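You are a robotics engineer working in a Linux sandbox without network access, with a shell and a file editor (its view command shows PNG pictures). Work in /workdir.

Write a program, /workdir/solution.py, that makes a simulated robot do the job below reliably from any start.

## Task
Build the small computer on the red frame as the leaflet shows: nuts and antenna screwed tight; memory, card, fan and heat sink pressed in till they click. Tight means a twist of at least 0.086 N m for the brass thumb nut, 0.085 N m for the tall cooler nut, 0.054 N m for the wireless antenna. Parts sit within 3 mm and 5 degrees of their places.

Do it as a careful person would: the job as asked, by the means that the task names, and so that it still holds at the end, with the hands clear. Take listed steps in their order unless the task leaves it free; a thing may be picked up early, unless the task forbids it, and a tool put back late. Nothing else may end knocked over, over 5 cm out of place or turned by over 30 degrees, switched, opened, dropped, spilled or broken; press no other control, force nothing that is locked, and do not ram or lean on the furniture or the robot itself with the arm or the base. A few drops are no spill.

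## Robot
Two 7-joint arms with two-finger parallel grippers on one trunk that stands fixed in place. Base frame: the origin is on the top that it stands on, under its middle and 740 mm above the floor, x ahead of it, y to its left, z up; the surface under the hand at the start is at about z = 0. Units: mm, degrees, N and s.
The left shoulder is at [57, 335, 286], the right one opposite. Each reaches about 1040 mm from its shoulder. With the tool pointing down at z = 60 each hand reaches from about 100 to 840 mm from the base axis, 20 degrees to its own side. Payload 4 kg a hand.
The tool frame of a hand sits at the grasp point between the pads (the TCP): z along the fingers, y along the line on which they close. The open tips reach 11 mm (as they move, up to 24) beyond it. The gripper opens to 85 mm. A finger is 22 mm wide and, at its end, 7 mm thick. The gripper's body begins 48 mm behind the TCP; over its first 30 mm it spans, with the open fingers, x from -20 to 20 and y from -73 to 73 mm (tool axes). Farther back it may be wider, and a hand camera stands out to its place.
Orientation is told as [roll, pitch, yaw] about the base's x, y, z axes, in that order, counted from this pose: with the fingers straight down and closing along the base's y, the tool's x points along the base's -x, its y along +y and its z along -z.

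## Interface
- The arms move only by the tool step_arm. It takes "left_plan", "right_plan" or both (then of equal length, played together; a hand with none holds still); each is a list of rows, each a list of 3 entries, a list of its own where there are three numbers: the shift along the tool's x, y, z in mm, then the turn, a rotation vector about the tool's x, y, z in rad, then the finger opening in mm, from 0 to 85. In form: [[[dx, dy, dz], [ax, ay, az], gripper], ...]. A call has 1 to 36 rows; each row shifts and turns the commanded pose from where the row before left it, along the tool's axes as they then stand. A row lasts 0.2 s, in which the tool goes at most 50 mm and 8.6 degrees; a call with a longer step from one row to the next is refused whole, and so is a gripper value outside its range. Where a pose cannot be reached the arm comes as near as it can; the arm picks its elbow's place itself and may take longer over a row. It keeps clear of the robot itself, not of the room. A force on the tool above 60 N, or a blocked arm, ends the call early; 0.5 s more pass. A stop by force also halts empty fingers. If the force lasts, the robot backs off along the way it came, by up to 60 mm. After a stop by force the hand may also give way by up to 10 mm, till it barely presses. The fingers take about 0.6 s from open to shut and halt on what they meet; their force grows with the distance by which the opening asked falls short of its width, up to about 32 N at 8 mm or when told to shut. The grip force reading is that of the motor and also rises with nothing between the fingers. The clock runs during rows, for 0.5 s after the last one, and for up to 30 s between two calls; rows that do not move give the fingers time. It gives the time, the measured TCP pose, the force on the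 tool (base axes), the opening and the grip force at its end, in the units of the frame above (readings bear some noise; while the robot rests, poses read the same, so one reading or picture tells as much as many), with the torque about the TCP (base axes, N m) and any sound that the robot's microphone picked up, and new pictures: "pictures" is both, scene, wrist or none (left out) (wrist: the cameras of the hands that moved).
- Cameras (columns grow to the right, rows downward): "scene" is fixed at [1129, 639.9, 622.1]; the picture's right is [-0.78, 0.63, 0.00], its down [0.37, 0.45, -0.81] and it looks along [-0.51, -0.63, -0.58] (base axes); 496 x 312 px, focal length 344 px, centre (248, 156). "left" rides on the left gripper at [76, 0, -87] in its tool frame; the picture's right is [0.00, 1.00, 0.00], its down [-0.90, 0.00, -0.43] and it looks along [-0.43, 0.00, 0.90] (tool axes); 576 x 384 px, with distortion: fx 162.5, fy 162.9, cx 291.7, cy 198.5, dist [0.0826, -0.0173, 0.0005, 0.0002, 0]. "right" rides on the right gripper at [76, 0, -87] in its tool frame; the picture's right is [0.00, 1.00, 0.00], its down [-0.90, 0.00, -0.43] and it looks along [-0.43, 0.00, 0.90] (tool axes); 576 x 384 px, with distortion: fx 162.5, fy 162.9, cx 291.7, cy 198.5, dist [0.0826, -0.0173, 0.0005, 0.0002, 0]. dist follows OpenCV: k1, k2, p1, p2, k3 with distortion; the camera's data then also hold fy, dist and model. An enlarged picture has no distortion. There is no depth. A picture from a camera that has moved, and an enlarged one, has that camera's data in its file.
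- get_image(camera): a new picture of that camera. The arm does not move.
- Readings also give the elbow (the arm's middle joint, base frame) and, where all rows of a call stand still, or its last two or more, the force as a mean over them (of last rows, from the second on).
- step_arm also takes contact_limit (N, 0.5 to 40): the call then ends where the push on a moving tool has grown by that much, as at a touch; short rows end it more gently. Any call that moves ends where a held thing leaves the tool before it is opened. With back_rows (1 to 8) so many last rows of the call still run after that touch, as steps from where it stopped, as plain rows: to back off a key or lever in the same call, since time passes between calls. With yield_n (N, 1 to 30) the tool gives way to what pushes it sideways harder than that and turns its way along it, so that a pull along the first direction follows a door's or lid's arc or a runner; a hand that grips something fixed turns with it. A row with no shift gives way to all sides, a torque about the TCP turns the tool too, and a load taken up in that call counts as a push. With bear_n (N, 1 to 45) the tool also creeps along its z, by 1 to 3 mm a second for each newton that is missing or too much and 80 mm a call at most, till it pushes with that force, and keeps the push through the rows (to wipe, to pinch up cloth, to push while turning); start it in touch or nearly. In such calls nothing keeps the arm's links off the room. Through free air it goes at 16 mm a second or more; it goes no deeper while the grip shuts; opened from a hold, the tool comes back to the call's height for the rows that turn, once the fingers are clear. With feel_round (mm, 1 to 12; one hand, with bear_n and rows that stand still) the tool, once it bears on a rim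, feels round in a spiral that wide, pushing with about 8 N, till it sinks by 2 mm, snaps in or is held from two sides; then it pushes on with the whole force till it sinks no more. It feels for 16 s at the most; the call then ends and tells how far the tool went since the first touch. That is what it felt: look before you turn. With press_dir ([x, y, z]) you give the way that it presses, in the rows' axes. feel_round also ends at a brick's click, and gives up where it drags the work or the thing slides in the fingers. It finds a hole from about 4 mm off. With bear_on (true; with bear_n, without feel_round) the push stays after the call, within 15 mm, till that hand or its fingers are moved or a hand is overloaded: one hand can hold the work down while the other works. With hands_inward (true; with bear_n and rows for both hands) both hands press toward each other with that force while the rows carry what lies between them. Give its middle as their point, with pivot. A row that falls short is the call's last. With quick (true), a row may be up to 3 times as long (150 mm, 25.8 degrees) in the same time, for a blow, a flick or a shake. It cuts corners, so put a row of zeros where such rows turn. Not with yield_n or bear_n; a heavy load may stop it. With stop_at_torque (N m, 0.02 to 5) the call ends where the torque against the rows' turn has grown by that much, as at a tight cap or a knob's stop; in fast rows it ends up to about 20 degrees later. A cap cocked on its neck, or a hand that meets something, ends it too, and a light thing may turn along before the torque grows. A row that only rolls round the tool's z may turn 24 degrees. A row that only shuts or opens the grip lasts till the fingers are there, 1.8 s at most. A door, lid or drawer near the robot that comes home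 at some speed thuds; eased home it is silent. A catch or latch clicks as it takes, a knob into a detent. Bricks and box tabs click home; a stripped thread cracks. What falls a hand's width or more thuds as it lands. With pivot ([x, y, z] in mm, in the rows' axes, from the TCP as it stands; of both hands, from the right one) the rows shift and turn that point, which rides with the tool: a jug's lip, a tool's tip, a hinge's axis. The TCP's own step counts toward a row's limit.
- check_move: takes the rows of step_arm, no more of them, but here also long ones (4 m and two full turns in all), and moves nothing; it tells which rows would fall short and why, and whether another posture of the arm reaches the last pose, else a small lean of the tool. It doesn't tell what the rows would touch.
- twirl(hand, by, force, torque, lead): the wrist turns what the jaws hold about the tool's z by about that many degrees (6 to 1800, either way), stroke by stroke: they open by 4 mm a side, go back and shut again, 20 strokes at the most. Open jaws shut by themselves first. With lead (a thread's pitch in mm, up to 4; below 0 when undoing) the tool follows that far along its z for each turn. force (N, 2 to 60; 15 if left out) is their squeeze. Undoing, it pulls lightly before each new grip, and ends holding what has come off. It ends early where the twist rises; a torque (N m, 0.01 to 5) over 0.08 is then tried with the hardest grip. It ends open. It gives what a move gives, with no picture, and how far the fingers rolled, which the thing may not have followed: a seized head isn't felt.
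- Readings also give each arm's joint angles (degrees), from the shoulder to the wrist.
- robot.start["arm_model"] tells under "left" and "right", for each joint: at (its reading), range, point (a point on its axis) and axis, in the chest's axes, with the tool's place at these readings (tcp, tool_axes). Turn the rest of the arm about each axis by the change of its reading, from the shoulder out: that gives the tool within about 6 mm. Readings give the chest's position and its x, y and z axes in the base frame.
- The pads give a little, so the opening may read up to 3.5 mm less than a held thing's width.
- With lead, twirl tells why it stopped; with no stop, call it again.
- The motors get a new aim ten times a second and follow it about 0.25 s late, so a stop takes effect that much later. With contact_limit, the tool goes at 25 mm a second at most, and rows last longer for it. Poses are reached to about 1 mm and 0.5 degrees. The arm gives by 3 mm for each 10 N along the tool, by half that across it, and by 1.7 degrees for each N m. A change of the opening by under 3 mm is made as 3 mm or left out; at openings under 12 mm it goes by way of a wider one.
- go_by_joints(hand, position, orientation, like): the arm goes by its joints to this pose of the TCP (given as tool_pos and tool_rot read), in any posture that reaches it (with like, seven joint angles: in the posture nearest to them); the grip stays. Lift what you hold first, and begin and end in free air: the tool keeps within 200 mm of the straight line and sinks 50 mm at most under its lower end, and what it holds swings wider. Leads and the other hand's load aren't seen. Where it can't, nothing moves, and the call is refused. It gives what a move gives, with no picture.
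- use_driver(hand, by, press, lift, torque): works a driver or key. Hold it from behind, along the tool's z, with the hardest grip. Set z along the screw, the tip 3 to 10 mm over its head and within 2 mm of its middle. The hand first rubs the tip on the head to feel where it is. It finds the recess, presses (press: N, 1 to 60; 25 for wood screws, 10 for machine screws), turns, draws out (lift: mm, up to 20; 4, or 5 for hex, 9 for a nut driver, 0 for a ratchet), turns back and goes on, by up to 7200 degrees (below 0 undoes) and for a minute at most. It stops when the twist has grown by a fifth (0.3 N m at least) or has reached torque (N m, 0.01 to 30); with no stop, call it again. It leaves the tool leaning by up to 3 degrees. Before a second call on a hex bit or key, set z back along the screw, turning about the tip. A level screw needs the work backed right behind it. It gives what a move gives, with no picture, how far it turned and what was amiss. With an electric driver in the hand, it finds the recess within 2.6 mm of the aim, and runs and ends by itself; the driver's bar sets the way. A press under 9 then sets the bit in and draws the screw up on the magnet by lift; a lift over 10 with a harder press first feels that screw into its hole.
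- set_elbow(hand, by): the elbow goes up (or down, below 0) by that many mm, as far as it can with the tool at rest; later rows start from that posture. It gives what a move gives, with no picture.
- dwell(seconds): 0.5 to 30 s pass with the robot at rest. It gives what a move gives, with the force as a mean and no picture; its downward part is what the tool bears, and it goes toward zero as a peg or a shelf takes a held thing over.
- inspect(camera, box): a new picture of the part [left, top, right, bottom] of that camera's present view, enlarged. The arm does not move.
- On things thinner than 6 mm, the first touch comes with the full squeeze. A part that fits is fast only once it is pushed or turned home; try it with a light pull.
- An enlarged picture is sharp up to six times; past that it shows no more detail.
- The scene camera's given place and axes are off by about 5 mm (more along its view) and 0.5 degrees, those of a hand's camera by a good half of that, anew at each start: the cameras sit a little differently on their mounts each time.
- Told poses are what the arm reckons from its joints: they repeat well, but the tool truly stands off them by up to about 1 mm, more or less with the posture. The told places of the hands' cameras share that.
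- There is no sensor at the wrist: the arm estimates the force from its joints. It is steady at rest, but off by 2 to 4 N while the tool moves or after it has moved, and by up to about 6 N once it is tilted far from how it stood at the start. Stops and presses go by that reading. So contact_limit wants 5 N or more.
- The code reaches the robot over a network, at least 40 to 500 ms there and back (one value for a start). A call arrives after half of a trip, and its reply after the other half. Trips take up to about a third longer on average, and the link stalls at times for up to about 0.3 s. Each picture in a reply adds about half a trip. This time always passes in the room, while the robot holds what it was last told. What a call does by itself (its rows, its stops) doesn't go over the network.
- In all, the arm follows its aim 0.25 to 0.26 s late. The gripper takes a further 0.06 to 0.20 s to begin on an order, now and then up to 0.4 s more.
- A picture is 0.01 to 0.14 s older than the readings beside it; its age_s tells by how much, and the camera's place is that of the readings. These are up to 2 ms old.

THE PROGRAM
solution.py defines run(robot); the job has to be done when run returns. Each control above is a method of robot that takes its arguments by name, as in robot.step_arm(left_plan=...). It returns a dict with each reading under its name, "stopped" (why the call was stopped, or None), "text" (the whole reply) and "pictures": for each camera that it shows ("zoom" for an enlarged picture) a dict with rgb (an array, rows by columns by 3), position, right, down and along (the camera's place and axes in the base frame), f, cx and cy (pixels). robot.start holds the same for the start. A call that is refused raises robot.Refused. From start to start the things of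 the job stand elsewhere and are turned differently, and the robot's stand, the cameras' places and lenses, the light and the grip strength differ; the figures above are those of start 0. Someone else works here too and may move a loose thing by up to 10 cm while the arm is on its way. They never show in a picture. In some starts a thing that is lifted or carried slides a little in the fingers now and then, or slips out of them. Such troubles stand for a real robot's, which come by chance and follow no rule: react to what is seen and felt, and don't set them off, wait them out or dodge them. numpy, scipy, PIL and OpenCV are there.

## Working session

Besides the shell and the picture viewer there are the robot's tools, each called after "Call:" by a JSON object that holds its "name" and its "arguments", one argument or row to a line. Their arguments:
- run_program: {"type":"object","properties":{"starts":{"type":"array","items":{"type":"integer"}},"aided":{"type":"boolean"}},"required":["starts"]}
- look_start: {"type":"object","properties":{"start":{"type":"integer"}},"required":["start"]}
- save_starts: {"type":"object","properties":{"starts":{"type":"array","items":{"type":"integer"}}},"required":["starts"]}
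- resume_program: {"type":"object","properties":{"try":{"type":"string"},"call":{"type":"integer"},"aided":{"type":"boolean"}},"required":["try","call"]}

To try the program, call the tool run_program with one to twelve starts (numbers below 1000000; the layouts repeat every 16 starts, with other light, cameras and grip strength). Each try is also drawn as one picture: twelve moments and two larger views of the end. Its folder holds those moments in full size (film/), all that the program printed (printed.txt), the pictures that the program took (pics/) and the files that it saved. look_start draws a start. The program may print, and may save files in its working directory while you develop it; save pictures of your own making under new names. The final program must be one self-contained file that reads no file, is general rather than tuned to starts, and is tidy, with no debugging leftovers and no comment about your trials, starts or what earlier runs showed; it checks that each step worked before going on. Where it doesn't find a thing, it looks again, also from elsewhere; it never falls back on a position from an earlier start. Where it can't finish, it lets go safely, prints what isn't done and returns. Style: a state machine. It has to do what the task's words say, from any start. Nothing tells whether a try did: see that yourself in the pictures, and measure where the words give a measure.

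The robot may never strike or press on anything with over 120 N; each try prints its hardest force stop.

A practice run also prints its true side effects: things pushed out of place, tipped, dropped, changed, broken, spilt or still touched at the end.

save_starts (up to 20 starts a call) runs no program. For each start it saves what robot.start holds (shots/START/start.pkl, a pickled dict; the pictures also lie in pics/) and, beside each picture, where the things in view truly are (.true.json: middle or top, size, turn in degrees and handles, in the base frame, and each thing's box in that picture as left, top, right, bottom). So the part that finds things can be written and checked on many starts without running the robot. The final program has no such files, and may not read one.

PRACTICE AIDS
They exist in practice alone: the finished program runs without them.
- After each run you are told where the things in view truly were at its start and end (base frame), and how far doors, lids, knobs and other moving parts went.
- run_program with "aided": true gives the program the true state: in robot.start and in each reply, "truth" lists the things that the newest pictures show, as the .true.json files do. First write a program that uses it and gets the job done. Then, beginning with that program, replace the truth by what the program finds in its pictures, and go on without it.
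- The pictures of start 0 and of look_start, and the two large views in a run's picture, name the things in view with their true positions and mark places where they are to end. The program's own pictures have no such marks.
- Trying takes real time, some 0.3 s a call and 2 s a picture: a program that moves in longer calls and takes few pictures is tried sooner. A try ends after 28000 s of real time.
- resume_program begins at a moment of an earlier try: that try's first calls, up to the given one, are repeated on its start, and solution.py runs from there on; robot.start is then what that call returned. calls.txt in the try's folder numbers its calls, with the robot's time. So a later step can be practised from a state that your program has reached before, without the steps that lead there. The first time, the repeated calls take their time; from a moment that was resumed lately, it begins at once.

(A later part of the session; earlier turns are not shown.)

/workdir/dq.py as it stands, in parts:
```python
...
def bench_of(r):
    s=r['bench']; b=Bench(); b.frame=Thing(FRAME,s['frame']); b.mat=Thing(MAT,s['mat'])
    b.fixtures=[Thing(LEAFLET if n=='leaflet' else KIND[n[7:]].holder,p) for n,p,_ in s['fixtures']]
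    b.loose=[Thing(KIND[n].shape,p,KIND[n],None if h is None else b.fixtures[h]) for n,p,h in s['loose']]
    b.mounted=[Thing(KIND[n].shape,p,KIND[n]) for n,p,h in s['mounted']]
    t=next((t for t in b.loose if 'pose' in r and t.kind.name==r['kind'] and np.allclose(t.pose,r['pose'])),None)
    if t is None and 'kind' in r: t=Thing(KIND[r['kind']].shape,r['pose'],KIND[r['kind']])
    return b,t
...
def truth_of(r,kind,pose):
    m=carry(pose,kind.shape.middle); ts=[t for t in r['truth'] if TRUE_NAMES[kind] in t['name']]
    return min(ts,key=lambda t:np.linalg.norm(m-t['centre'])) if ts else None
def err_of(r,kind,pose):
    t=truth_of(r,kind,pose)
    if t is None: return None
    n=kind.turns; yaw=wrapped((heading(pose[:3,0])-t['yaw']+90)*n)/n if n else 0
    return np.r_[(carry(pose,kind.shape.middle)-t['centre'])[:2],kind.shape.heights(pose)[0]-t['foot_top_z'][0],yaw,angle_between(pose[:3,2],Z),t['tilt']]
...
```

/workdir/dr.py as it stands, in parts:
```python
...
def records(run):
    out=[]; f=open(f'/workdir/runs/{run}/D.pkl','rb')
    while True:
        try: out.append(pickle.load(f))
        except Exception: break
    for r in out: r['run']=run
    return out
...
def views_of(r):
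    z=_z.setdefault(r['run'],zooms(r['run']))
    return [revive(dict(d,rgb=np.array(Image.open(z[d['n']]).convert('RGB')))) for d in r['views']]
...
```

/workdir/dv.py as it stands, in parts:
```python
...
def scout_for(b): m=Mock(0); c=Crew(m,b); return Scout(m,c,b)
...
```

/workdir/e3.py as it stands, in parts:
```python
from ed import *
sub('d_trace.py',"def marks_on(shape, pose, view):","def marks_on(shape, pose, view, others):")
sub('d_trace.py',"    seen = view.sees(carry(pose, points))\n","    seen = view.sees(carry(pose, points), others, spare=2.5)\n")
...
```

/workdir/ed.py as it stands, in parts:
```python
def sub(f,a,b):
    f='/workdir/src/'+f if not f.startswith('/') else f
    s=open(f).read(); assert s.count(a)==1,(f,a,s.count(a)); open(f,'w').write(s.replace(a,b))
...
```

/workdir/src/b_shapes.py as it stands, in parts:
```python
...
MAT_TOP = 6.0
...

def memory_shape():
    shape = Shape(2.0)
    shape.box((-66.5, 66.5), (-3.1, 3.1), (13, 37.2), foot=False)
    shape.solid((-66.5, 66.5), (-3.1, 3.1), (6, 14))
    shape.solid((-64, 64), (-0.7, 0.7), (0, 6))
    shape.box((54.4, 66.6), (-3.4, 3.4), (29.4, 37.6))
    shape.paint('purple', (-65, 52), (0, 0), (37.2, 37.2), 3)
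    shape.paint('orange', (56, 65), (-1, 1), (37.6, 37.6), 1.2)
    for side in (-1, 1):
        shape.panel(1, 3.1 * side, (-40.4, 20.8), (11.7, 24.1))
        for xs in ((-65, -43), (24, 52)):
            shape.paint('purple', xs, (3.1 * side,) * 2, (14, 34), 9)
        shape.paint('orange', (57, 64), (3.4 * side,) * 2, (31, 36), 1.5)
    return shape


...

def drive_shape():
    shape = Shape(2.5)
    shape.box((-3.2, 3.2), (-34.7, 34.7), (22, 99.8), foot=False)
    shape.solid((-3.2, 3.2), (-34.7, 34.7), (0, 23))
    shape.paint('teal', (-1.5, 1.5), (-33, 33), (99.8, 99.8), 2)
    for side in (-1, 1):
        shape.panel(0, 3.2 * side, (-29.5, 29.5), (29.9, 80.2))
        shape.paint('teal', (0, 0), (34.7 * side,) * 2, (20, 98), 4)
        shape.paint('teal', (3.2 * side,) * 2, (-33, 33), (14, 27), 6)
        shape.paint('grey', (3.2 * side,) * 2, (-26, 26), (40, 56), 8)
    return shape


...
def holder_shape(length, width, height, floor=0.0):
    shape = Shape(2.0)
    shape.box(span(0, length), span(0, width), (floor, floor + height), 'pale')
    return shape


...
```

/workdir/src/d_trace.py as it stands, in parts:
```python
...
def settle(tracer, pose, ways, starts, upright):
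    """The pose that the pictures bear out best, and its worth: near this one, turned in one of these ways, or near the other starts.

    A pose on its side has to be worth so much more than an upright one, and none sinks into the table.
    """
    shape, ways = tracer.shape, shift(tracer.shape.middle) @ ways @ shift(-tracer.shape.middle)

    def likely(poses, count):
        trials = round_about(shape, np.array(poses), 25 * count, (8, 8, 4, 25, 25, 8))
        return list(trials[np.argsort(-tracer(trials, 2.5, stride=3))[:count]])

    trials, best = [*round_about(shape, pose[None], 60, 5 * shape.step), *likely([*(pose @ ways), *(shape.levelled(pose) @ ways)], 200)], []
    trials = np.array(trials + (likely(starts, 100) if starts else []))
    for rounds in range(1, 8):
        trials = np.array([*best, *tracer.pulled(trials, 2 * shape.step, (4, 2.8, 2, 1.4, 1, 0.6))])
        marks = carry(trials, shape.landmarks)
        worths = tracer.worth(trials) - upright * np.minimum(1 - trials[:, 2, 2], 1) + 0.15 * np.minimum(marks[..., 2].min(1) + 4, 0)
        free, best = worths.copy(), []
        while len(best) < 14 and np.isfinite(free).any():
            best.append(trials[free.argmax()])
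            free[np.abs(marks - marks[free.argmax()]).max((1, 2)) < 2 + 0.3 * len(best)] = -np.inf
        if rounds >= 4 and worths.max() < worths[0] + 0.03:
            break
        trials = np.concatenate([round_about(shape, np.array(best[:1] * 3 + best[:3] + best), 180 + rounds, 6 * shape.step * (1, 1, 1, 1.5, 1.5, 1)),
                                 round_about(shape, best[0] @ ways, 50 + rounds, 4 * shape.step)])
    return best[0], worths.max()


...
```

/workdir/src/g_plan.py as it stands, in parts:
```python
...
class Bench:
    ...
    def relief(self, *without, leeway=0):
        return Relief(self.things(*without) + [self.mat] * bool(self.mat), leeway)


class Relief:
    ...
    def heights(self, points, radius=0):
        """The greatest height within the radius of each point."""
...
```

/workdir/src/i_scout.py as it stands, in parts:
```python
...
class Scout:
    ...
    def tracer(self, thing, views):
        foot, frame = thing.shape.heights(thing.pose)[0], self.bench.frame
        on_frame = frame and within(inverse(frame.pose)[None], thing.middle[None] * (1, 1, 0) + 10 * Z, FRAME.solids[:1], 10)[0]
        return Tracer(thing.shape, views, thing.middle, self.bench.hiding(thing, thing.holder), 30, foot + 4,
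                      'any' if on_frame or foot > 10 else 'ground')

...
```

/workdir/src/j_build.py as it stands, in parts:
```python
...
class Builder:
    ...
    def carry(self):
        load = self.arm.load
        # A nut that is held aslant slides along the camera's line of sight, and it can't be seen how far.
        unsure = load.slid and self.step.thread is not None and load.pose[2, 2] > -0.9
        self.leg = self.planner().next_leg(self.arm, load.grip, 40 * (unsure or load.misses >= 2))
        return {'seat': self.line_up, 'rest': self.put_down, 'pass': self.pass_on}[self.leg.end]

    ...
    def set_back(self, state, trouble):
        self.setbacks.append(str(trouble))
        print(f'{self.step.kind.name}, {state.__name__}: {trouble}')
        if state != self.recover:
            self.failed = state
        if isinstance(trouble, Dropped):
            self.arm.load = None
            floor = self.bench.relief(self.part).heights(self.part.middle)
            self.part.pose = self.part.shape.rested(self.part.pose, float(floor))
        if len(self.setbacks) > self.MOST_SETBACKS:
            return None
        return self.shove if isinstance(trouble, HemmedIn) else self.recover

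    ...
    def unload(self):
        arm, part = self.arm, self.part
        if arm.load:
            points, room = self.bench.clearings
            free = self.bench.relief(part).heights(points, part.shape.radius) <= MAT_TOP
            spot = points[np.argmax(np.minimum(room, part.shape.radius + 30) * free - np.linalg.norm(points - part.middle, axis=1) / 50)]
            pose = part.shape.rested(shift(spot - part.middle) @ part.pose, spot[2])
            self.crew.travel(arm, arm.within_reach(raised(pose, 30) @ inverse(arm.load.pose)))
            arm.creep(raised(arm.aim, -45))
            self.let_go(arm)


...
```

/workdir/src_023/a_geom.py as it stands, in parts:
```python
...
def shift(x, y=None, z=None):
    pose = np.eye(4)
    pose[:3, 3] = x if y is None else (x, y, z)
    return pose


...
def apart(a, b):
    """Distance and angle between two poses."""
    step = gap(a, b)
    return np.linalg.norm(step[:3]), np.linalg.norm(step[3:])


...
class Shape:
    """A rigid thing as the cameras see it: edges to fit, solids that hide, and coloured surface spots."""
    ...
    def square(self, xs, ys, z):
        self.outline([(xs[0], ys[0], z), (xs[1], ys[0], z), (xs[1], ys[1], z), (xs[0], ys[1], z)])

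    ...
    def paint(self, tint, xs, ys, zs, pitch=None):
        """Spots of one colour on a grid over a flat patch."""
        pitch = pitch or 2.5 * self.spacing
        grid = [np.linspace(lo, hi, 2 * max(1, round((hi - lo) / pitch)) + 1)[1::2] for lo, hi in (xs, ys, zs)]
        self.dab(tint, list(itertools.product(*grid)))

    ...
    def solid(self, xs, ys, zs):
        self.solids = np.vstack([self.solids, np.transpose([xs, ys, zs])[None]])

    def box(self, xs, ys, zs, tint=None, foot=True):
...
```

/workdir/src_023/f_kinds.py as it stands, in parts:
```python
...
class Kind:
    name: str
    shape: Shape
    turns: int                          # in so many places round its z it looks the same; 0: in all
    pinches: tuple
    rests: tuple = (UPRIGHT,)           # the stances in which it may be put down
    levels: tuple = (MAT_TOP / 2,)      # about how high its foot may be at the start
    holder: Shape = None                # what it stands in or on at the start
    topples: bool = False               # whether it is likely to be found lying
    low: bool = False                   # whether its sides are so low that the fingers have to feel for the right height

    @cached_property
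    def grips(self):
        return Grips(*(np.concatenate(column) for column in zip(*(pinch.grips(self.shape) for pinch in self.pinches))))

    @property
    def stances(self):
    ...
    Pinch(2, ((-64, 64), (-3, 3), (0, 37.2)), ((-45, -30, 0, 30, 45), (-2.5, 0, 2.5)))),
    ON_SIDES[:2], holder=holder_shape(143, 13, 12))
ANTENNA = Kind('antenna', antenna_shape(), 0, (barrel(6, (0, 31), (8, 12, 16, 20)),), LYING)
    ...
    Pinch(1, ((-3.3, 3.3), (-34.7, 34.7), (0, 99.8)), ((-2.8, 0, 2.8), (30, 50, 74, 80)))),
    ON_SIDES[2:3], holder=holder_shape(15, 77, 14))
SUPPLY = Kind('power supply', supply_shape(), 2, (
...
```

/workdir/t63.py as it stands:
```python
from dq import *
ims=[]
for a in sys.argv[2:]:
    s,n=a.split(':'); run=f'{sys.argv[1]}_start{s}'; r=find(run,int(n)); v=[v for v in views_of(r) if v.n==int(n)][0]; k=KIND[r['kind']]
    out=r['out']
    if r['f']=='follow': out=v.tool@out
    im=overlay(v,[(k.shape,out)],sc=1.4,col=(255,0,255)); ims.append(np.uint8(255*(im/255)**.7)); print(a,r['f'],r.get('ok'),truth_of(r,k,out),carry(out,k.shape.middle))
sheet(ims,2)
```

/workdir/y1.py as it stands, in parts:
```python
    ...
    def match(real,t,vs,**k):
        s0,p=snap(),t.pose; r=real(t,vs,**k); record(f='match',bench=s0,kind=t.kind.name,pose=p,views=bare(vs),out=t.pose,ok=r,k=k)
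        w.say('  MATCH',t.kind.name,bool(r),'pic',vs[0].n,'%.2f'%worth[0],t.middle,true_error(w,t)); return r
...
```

View /workdir/v/b2.png

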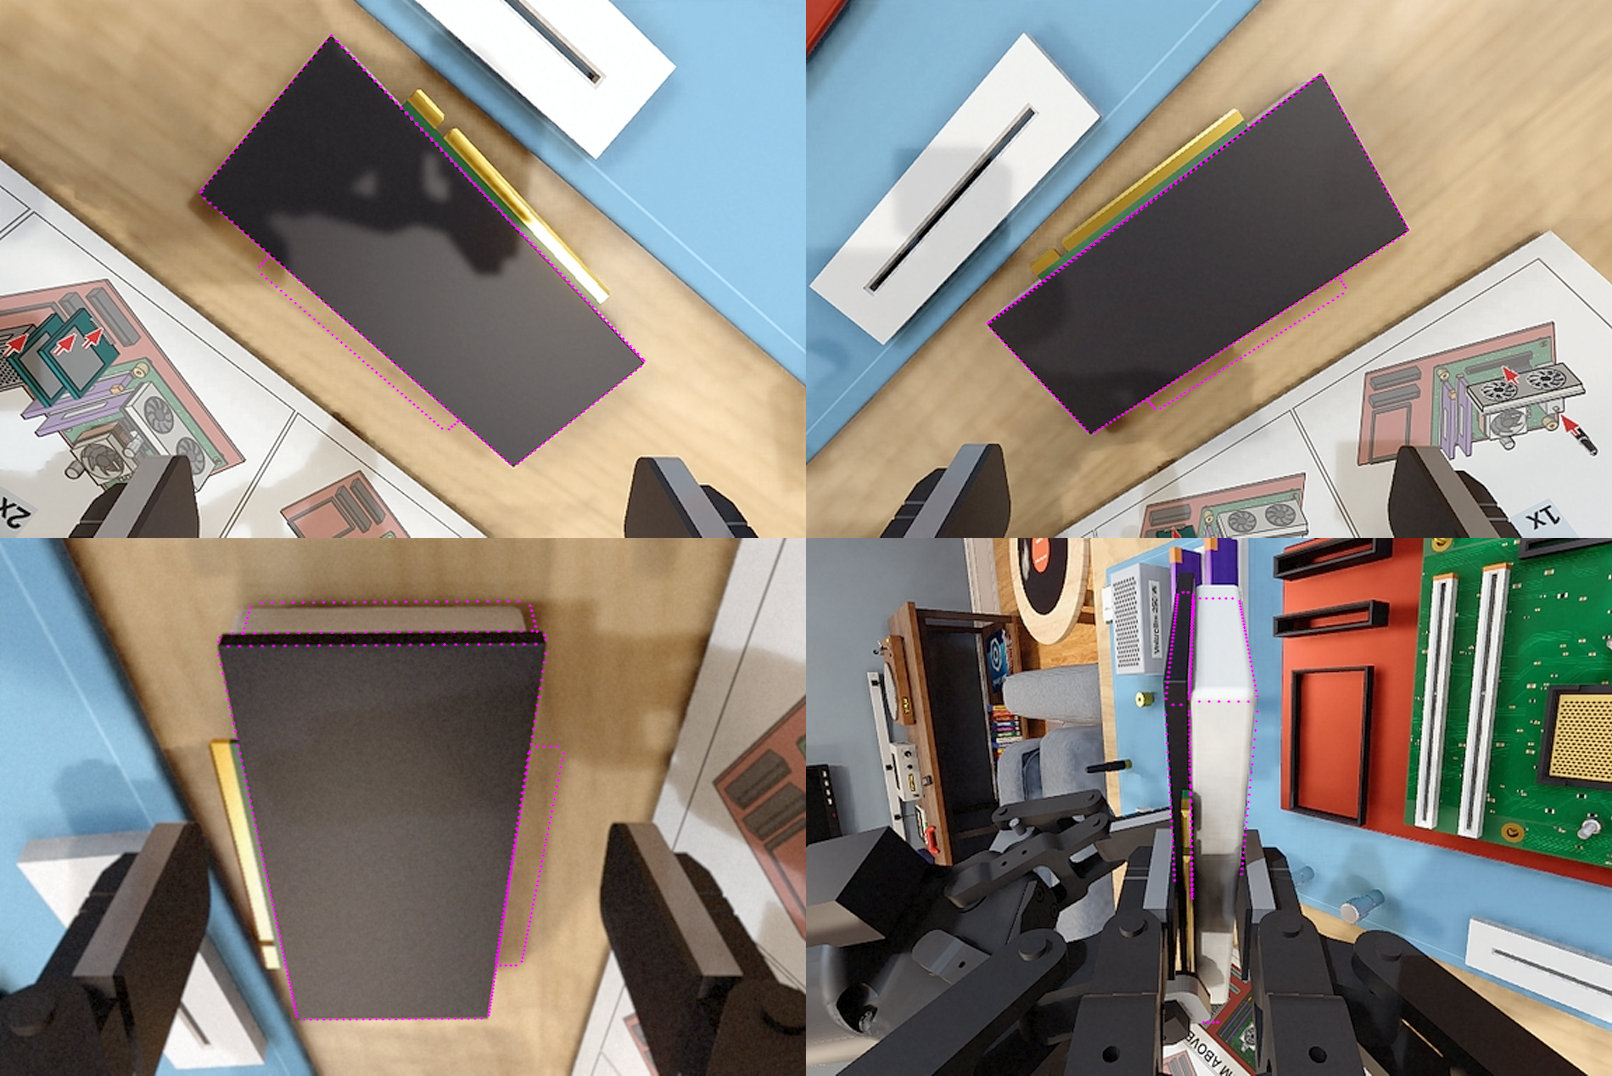

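```bash
cd /workdir && export OMP_NUM_THREADS=1; python3 - <<'E'
from ed import *
sub('d_trace.py',"""    shape, ways = tracer.shape, shift(tracer.shape.middle) @ ways @ shift(-tracer.shape.middle)
""","""    shape = tracer.shape
    bulk = shape.solids[np.ptp(shape.solids, axis=1).prod(1).argmax()].mean(0)
    ways = np.concatenate([shift(pivot) @ ways @ shift(-pivot) for pivot in (shape.middle, bulk)])
""")
sub('d_trace.py',"best[0] @ ways, 50 + rounds,","best[0] @ ways, 90 + rounds,")
E
./build.sh y1.py; cat > t87.py <<'E'
from dv import *
runs=sorted(os.path.basename(d) for d in glob.glob('runs/02[023]_start*'))[int(sys.argv[1])::2]
for run in runs:
    for r in records(run):
        if r['f']!='match' or r['kind'] not in sys.argv[2].split(','): continue
        k=KIND[r['kind']]; tt=truth_of(r,k,r['pose'])
        if tt is None or tt['tilt']<20 or np.linalg.norm((carry(r['pose'],k.shape.middle)-tt['centre'])[:2])>35: continue
        b,t=bench_of(r); s=scout_for(b); s.BORNE_OUT=0; t0=time.process_time(); w=s.match(t,views_of(r)); e0,e=err_of(r,k,r['out']),err_of(r,k,t.pose)
        print(run[2:],r['views'][0]['n'],k.name[:6],'old %.2f %.1f %d'%(r['ok'],np.hypot(*e0[:2]),e0[4]),'new %.2f %.1f %d /%d'%(w,np.hypot(*e[:2]),e[4],e[5]),'turned %d'%apart(r['out'],t.pose)[1],'%.1fs'%(time.process_time()-t0),flush=True)
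E
(python3 t87.py 0 "graphics card,memory module,drive" & python3 t87.py 1 "graphics card,memory module,drive"; wait) | sort
```

```text
0_start67 302 graphi old 1.00 0.5 90 new 0.69 0.5 90 /90 turned 0 1.3s
0_start68 152 graphi old 1.00 0.3 90 new 0.75 0.3 90 /90 turned 0 1.3s
0_start75 146 graphi old 1.00 0.5 82 new 0.52 0.5 82 /82 turned 0 0.7s
0_start75 149 graphi old 1.00 0.9 88 new 0.41 0.9 88 /90 turned 0 0.9s
0_start75 40 graphi old 1.00 0.5 72 new 0.39 0.5 72 /70 turned 0 0.8s
0_start76 141 graphi old 1.00 0.8 97 new 0.65 0.8 97 /96 turned 0 1.0s
2_start81 138 memory old 0.00 18.2 0 new 0.00 18.2 0 /104 turned 0 1.2s
2_start81 142 memory old 0.36 1.9 110 new 0.44 1.9 109 /104 turned 0 0.8s
2_start81 144 memory old 0.34 2.3 108 new 0.43 2.3 108 /104 turned 0 0.7s
2_start81 146 memory old 0.34 2.5 106 new 0.42 2.5 106 /104 turned 0 0.7s
2_start81 148 memory old 0.36 2.1 109 new 0.44 2.1 109 /104 turned 0 0.7s
2_start81 150 memory old 0.35 2.1 109 new 0.43 2.4 108 /104 turned 1 0.7s
2_start82 151 graphi old 0.69 0.8 90 new 0.69 0.8 90 /90 turned 0 1.1s
2_start83 169 graphi old 0.62 1.2 90 new 0.62 1.2 90 /90 turned 0 0.8s
2_start84 137 graphi old 0.73 0.5 90 new 0.73 0.5 90 /90 turned 0 1.1s
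2_start86 155 graphi old 0.61 0.2 89 new 0.61 0.2 89 /90 turned 0 0.9s
2_start91 153 graphi old 0.65 1.7 87 new 0.65 1.7 87 /90 turned 0 0.8s
2_start91 40 graphi old 0.44 1.4 71 new 0.44 1.4 71 /70 turned 0 0.7s
2_start94 137 graphi old 0.83 0.3 90 new 0.83 0.3 90 /90 turned 0 1.1s
2_start95 146 graphi old 0.60 1.1 95 new 0.60 1.2 96 /96 turned 0 0.8s
3_start100 114 drive old 0.28 2.6 44 new 0.28 3.4 42 /72 turned 2 1.0s
3_start100 134 drive old 0.26 15.5 1 new 0.01 16.4 178 /88 turned 179 1.1s
3_start100 136 drive old 0.00 15.8 1 new 0.00 15.8 1 /88 turned 0 1.0s
3_start100 138 drive old 0.00 21.8 89 new 0.00 21.8 89 /88 turned 0 0.9s
3_start100 142 drive old 0.00 15.5 1 new 0.00 15.5 1 /88 turned 0 0.7s
3_start100 146 drive old 0.00 15.9 6 new 0.00 15.9 6 /88 turned 0 0.7s
3_start100 148 drive old 0.24 15.5 2 new 0.00 19.9 4 /88 turned 2 0.8s
3_start100 59 graphi old 0.80 1.3 90 new 0.80 1.3 90 /90 turned 0 0.8s
3_start100 62 graphi old 0.73 1.8 90 new 0.79 1.8 90 /90 turned 0 1.1s
3_start100 66 graphi old 0.50 6.2 90 new 0.78 1.6 89 /90 turned 179 0.8s
3_start100 86 graphi old 0.61 0.4 8 new 0.58 1.2 171 /171 turned 179 0.9s
3_start102 68 memory old 0.33 2.0 121 new 0.33 2.0 121 /114 turned 0 1.2s
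3_start102 70 memory old 0.33 1.9 121 new 0.41 1.9 121 /114 turned 0 0.8s
3_start102 72 memory old 0.31 2.1 121 new 0.40 2.1 121 /114 turned 0 0.7s
3_start102 90 graphi old 0.57 0.3 90 new 0.57 0.4 90 /90 turned 0 0.8s
3_start102 94 graphi old 0.65 0.5 89 new 0.65 0.5 89 /90 turned 0 0.8s
3_start102 98 graphi old 0.55 0.6 87 new 0.55 0.6 87 /88 turned 0 0.8s
3_start103 105 graphi old 0.00 33.9 2 new 0.00 33.9 2 /89 turned 0 0.7s
3_start103 113 graphi old 0.31 1.3 87 new 0.31 1.3 87 /89 turned 0 0.9s
3_start103 93 graphi old 0.00 34.1 0 new 0.00 34.1 0 /89 turned 0 0.9s
3_start103 97 graphi old 0.35 0.8 87 new 0.25 1.0 88 /89 turned 0 0.8s
3_start104 149 memory old 0.00 15.5 1 new 0.00 15.5 1 /87 turned 0 0.7s
3_start104 193 memory old 0.00 10.7 99 new 0.28 1.6 101 /87 turned 12 0.7s
3_start104 237 memory old 0.00 30.5 7 new 0.00 30.5 7 /87 turned 0 0.8s
3_start104 277 memory old 0.00 18.6 7 new 0.00 18.6 7 /87 turned 0 0.8s
3_start104 392 graphi old 0.00 33.8 0 new 0.00 33.8 0 /89 turned 0 0.9s
3_start104 396 graphi old 0.45 1.3 89 new 0.30 1.3 89 /89 turned 0 1.0s
3_start104 398 graphi old 0.47 1.6 87 new 0.47 1.6 86 /89 turned 0 0.9s
3_start104 57 memory old 0.00 22.0 0 new 0.11 16.6 158 /87 turned 162 0.8s
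3_start104 63 memory old 0.00 8.2 83 new 0.27 1.3 101 /87 turned 22 0.9s
3_start99 114 memory old 0.00 13.9 7 new 0.33 1.8 122 /115 turned 115 0.9s
3_start99 140 memory old 0.30 1.0 121 new 0.38 1.0 121 /113 turned 0 0.8s
3_start99 150 memory old 0.00 14.7 89 new 0.00 14.7 89 /113 turned 0 0.7s
3_start99 158 memory old 0.29 0.9 121 new 0.37 0.9 121 /113 turned 0 1.0s
3_start99 166 memory old 0.29 1.2 121 new 0.37 1.2 121 /113 turned 0 1.0s
3_start99 176 memory old 0.27 1.1 121 new 0.35 1.1 121 /113 turned 0 0.9s
3_start99 184 memory old 0.28 1.1 121 new 0.37 1.0 121 /113 turned 0 0.7s
3_start99 192 memory old 0.36 1.5 123 new 0.44 1.5 123 /113 turned 0 0.7s
3_start99 350 memory old 0.00 28.9 6 new 0.00 28.9 6 /90 turned 0 0.8s
3_start99 370 graphi old 0.66 0.6 90 new 0.66 0.6 90 /90 turned 0 0.8s
3_start99 374 graphi old 0.53 0.6 87 new 0.53 0.6 87 /90 turned 0 0.8s
3_start99 384 graphi old 0.78 0.7 86 new 0.78 0.7 86 /87 turned 0 1.3s
3_start99 403 graphi old 0.63 0.3 103 new 0.63 0.3 103 /103 turned 0 0.9s
3_start99 405 graphi old 0.69 0.2 103 new 0.70 0.2 104 /103 turned 0 1.0s
3_start99 78 memory old 0.00 13.2 96 new 0.37 2.0 123 /115 turned 139 1.2s
```

```bash
cd /workdir && export OMP_NUM_THREADS=1; for s in 99 103 104; do echo $s; grep "TESTDROP\|set_back\|SKIP" runs/023_start$s/log.txt | cut -c1-120 | sed -E 's/real [0-9]+//; s/== set_back//' | tr '\n' '|'; echo; done; python3 t63.py 023 100:134 100:138 99:140 99:141 104:63 104:64 2>&1 | cut -c1-220; cp v/a.png v/b3.png
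```

```text
99
  TESTDROP memory module [670.9 -19.6 104.4]| memory module t198  TEST| memory module t231  the fingers did not shut on it| memory module t293  the frame is not where it was| memory module t382  it is not to be seen in its place| memory module t431  it is gone from where it was| memory module t553  the frame is not where it was| memory module t611  it sits 6.0 mm aside, 0.2 mm high and 6 degrees off| memory module t652  it is gone from where it was| memory module t698  it is gone from where it was| memory module t738  it is gone from where it was| memory module t777  it is gone from where it was| memory module t827  it is gone from where it was| memory module t866  it is gone from where it was| memory module t903  it is gone from where it was|  TESTDROP antenna [633.8  31.9 132.2]| antenna t946  TEST| antenna t1035  it is gone from where it was| antenna t1098  the frame is not where it was| antenna t1165  the fingers met something| antenna t1242  it is gone from where it was| antenna t1413  it is nowhere to be seen| antenna t1586  it is nowhere to be seen|  TESTDROP graphics card [503.7   1.7 206.4]| graphics card t1616  TEST| graphics card t1668  the frame is not where it was| graphics card t1673  it cannot be put anywhere as it is held| graphics card t1734  the frame is not where it was| graphics card t1771  it is not to be seen in its place| graphics card t1798  it is gone from where it was| graphics card t1804  there is no way to take hold of it|
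103
  TESTDROP memory module [630.3 160.8 100.6]| memory module t189  TEST|  TESTDROP memory module [635.6 224.7  89.2]| memory module t256  TEST|  TESTDROP antenna [519.1 171.8 122.4]| antenna t356  TEST|  TESTDROP graphics card [435.9 -76.  199.1]| graphics card t546  TEST| graphics card t633  it is gone from where it was|
104
  TESTDROP memory module [703.3  81.3 104.1]| memory module t211  TEST| memory module t246  it is gone from where it was| memory module t371  it is nowhere to be seen| memory module t480  it is nowhere to be seen| memory module t579  it is nowhere to be seen| memory module t683  it is nowhere to be seen| memory module t779  it is nowhere to be seen| memory module t864  it is nowhere to be seen| memory module t952  it is nowhere to be seen|  TESTDROP antenna [595.9 376.1 131.2]| antenna t986  TEST|  TESTDROP graphics card [535.2 -75.2 190. ]| graphics card t1157  TEST| graphics card t1183  it is gone from where it was|
100:134 match 0.2617796120642774 {'name': 'storage drive', 'centre': [280.0, 243.0, 37.0], 'size': [70.0, 7.0, 100.0], 'yaw': 83.0, 'tilt': 88, 'foot_top_z': [0.0, 73.0]} [289.51 255.22  22.23]
100:138 match 0 {'name': 'storage drive', 'centre': [280.0, 243.0, 37.0], 'size': [70.0, 7.0, 100.0], 'yaw': 83.0, 'tilt': 88, 'foot_top_z': [0.0, 73.0]} [271.85 222.8    4.89]
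99:140 match 0.2963468606259444 {'name': 'memory module', 'centre': [676.0, 23.0, 25.0], 'size': [7.0, 133.0, 38.0], 'yaw': -100.0, 'tilt': 113, 'foot_top_z': [14.0, 35.0]} [676.14  23.97  25.15]
99:141 match 0.2963468606259444 {'name': 'memory module', 'centre': [676.0, 23.0, 25.0], 'size': [7.0, 133.0, 38.0], 'yaw': -100.0, 'tilt': 113, 'foot_top_z': [14.0, 35.0]} [676.14  23.97  25.15]
104:63 match 0 {'name': 'memory module', 'centre': [700.0, 103.0, 33.0], 'size': [7.0, 133.0, 38.0], 'yaw': -180.0, 'tilt': 87, 'foot_top_z': [14.0, 52.0]} [698.51 111.11  17.08]
104:64 match 0 {'name': 'memory module', 'centre': [700.0, 103.0, 33.0], 'size': [7.0, 133.0, 38.0], 'yaw': -180.0, 'tilt': 87, 'foot_top_z': [14.0, 52.0]} [698.51 111.11  17.08]
```

View /workdir/v/b3.png

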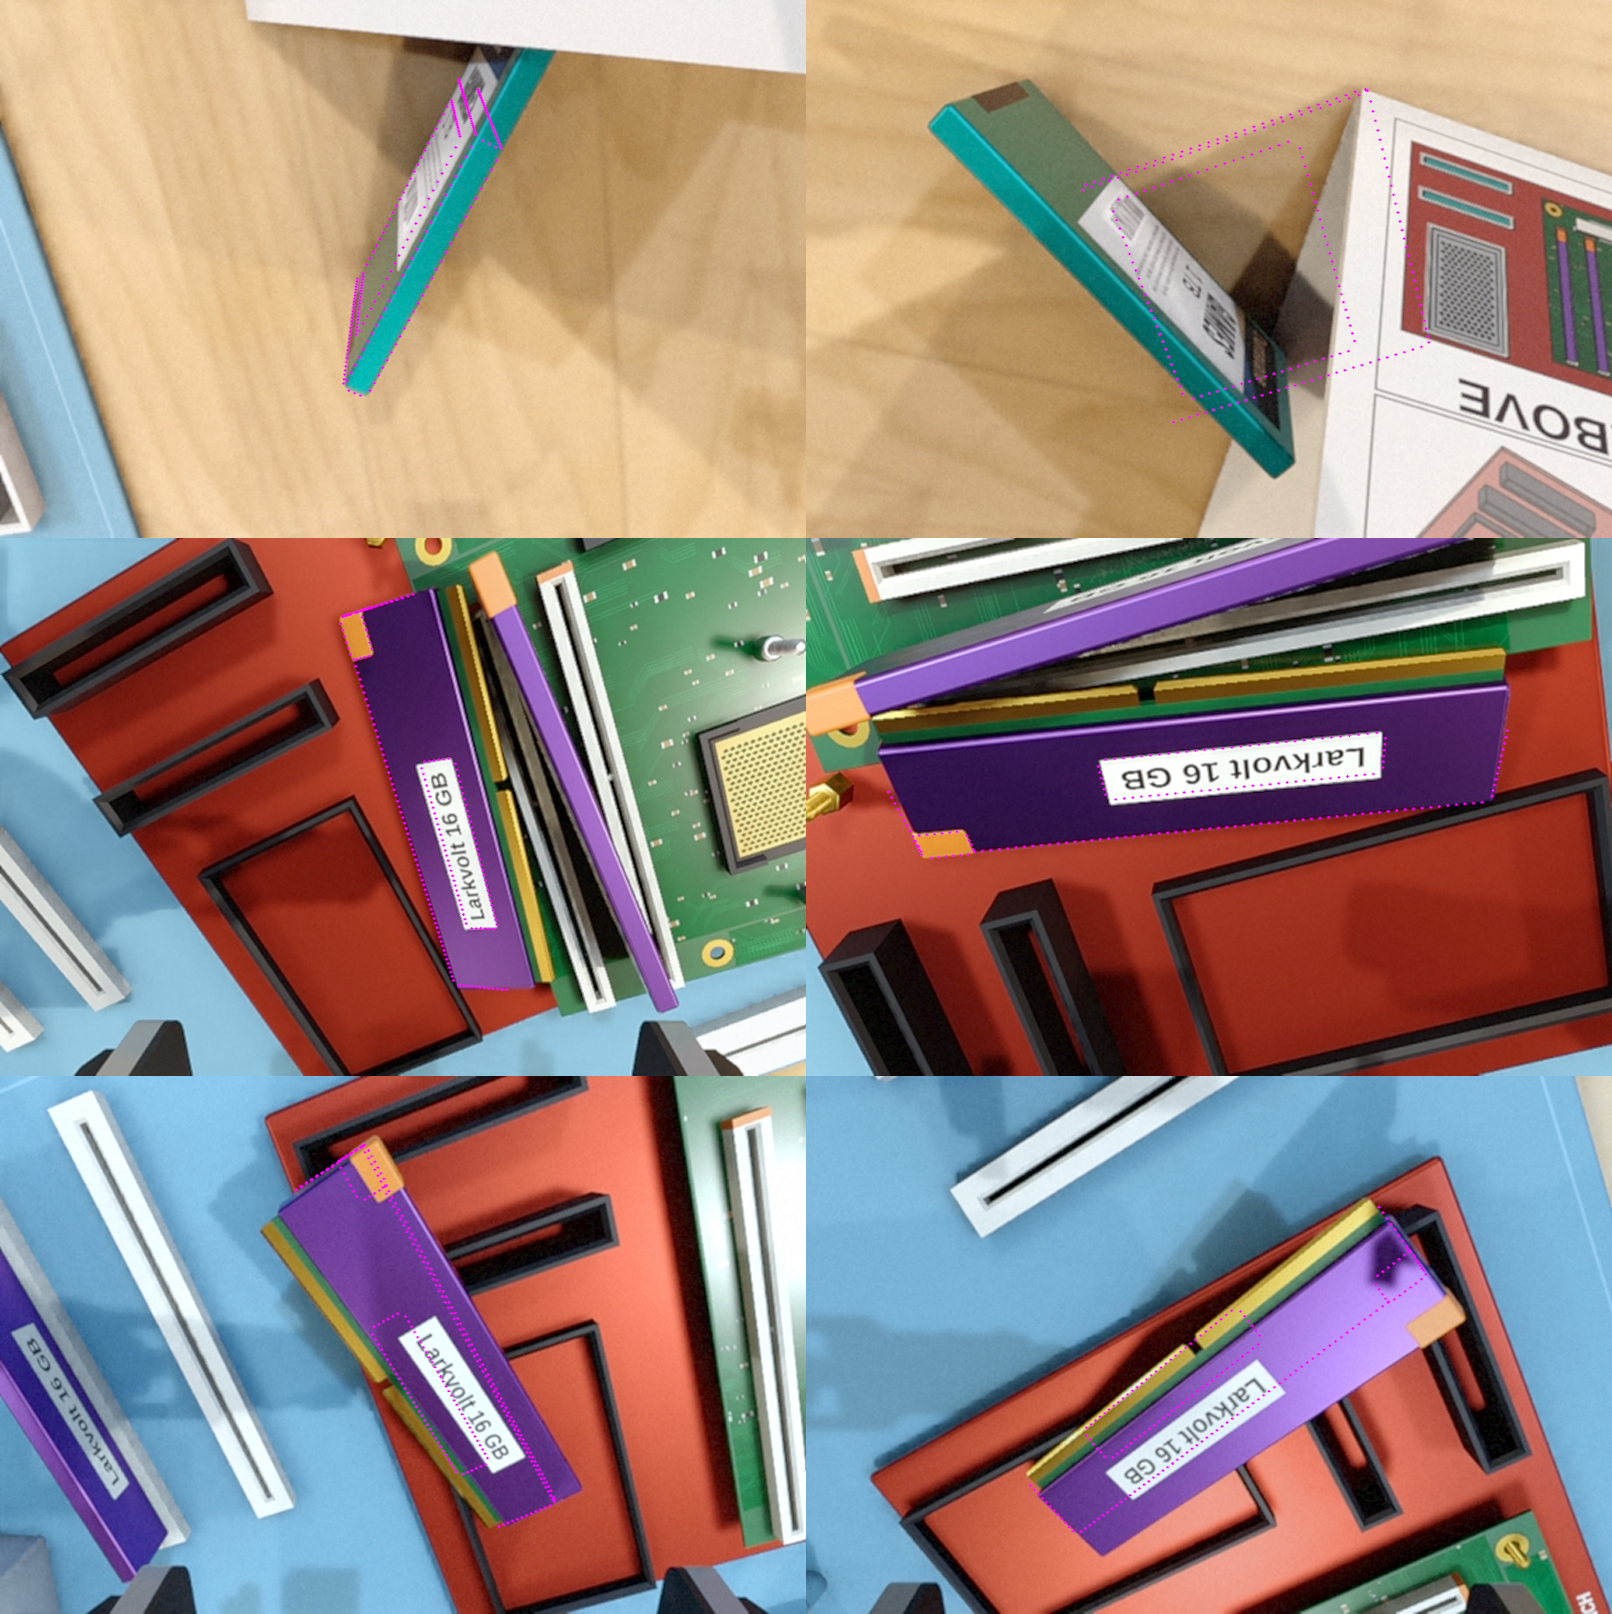

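```bash
cd /workdir && export OMP_NUM_THREADS=1; python3 - <<'E'
from ed import *
sub('b_shapes.py',"""def memory_shape():
    shape = Shape(2.0)
    shape.box((-66.5, 66.5), (-3.1, 3.1), (13, 37.2), foot=False)
    shape.solid((-66.5, 66.5), (-3.1, 3.1), (6, 14))
    shape.solid((-64, 64), (-0.7, 0.7), (0, 6))
""","""def memory_shape(bare=False):
    shape = Shape(2.0)
    shape.box((-66.5, 66.5), (-3.1, 3.1), (6 if bare else 13, 37.2), foot=bare)
    shape.solid((-66.5, 66.5), (-3.1, 3.1), (6, 14))
    shape.solid((-64, 64), (-0.7, 0.7), (0, 6))
    if bare:
        shape.square((-66, 66), (-0.71, 0.71), 0)
        for y in (-0.7, 0.7):
            shape.paint('brass', (-60, 60), (y, y), (1, 3), 6)
""")
sub('b_shapes.py',"""def drive_shape():
    shape = Shape(2.5)
    shape.box((-3.2, 3.2), (-34.7, 34.7), (22, 99.8), foot=False)
""","""def drive_shape(bare=False):
    shape = Shape(2.5)
    shape.box((-3.2, 3.2), (-34.7, 34.7), (0 if bare else 22, 99.8), foot=bare)
""")
sub('f_kinds.py',"    topples: bool","    bare: Shape = None                  # its shape with the foot that the holder hides\n    topples: bool")
sub('f_kinds.py',"holder=holder_shape(143, 13, 12))","holder=holder_shape(143, 13, 12), bare=memory_shape(True))")
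sub('f_kinds.py',"holder=holder_shape(15, 77, 14))","holder=holder_shape(15, 77, 14), bare=drive_shape(True))")
sub('j_build.py',"""            self.arm.load = None
            floor""","""            self.arm.load, self.part.shape = None, self.part.kind.bare or self.part.shape
            floor""")
sub('j_build.py',"""            points, room = self.bench.clearings
            free = self.bench.relief(part).heights(points, part.shape.radius) <= MAT_TOP
            spot = points[np.argmax(np.minimum(room, part.shape.radius + 30) * free - np.linalg.norm(points - part.middle, axis=1) / 50)]
""","""            (points, room), relief, radius = self.bench.clearings, self.bench.relief(part), part.shape.radius
            room = np.minimum(room, radius + 30) * (relief.heights(points, radius) <= MAT_TOP)
            spot = points[np.argmax(room - relief.heights(points, radius + 50) / 6 - np.linalg.norm(points - part.middle, axis=1) / 50)]
""")
E
./build.sh y1.py; sed -i 's/b,t=bench_of(r); s=scout_for(b); s.BORNE_OUT=0;/b,t=bench_of(r); t.shape=k.bare or k.shape; s=scout_for(b); s.BORNE_OUT=0;/' t87.py; (python3 t87.py 0 "memory module,drive" & python3 t87.py 1 "memory module,drive"; wait) | sort;  grep -n "class Dropped" -B6 -A8 src/e_arm.py; grep -n "Dropped" src/*.py
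```

```text
2_start81 138 memory old 0.00 18.2 0 new 0.00 18.2 0 /104 turned 0 1.1s
2_start81 142 memory old 0.36 1.9 110 new 0.43 2.2 99 /104 turned 10 0.9s
2_start81 144 memory old 0.34 2.3 108 new 0.12 3.6 84 /104 turned 24 0.7s
2_start81 146 memory old 0.34 2.5 106 new 0.15 3.7 81 /104 turned 25 0.7s
2_start81 148 memory old 0.36 2.1 109 new 0.14 3.5 85 /104 turned 24 0.7s
2_start81 150 memory old 0.35 2.1 109 new 0.15 3.7 81 /104 turned 28 0.7s
3_start100 114 drive old 0.28 2.6 44 new 0.29 8.1 11 /72 turned 33 0.9s
3_start100 134 drive old 0.26 15.5 1 new 0.00 17.6 4 /88 turned 5 0.7s
3_start100 136 drive old 0.00 15.8 1 new 0.00 15.8 1 /88 turned 0 0.7s
3_start100 138 drive old 0.00 21.8 89 new 0.00 21.8 89 /88 turned 0 0.7s
3_start100 142 drive old 0.00 15.5 1 new 0.00 15.5 1 /88 turned 0 0.8s
3_start100 146 drive old 0.00 15.9 6 new 0.00 15.9 6 /88 turned 0 0.7s
3_start100 148 drive old 0.24 15.5 2 new 0.00 19.9 4 /88 turned 2 0.7s
3_start102 68 memory old 0.33 2.0 121 new 0.03 22.1 15 /114 turned 136 0.8s
3_start102 70 memory old 0.33 1.9 121 new 0.34 0.8 115 /114 turned 6 0.8s
3_start102 72 memory old 0.31 2.1 121 new 0.30 0.7 115 /114 turned 6 0.7s
3_start104 149 memory old 0.00 15.5 1 new 0.00 15.5 1 /87 turned 0 0.8s
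3_start104 193 memory old 0.00 10.7 99 new 0.31 0.8 92 /87 turned 13 0.8s
3_start104 237 memory old 0.00 30.5 7 new 0.00 30.5 7 /87 turned 0 0.9s
3_start104 277 memory old 0.00 18.6 7 new 0.00 18.6 7 /87 turned 0 0.9s
3_start104 57 memory old 0.00 22.0 0 new 0.09 13.0 16 /87 turned 22 1.1s
3_start104 63 memory old 0.00 8.2 83 new 0.29 1.0 93 /87 turned 15 0.9s
3_start99 114 memory old 0.00 13.9 7 new 0.00 13.9 7 /115 turned 0 0.8s
3_start99 140 memory old 0.30 1.0 121 new 0.24 1.2 121 /113 turned 1 1.0s
3_start99 150 memory old 0.00 14.7 89 new 0.00 14.7 89 /113 turned 0 0.7s
3_start99 158 memory old 0.29 0.9 121 new 0.24 0.9 121 /113 turned 0 0.7s
3_start99 166 memory old 0.29 1.2 121 new 0.23 1.5 121 /113 turned 1 0.8s
3_start99 176 memory old 0.27 1.1 121 new 0.23 1.3 121 /113 turned 1 0.8s
3_start99 184 memory old 0.28 1.1 121 new 0.22 1.3 121 /113 turned 0 0.7s
3_start99 192 memory old 0.36 1.5 123 new 0.30 0.9 117 /113 turned 6 0.8s
3_start99 350 memory old 0.00 28.9 6 new 0.00 28.9 6 /90 turned 0 0.7s
3_start99 78 memory old 0.00 13.2 96 new 0.27 2.7 117 /115 turned 146 1.3s
5-# --------------------------------------------------------------------------
6-
7-class Trouble(Exception):
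8-    """A step didn't work out."""
9-
10-
11:class Dropped(Trouble):
12-    """The held thing is no longer between the fingers."""
13-
14-
15-class HemmedIn(Trouble):
16-    """There is no room for the fingers round a thing."""
17-
18-
19-@dataclass
src/e_arm.py:11:class Dropped(Trouble):
src/e_arm.py:167:                raise Dropped('it slipped out of the fingers')
src/j_build.py:355:        if isinstance(trouble, Dropped):
```

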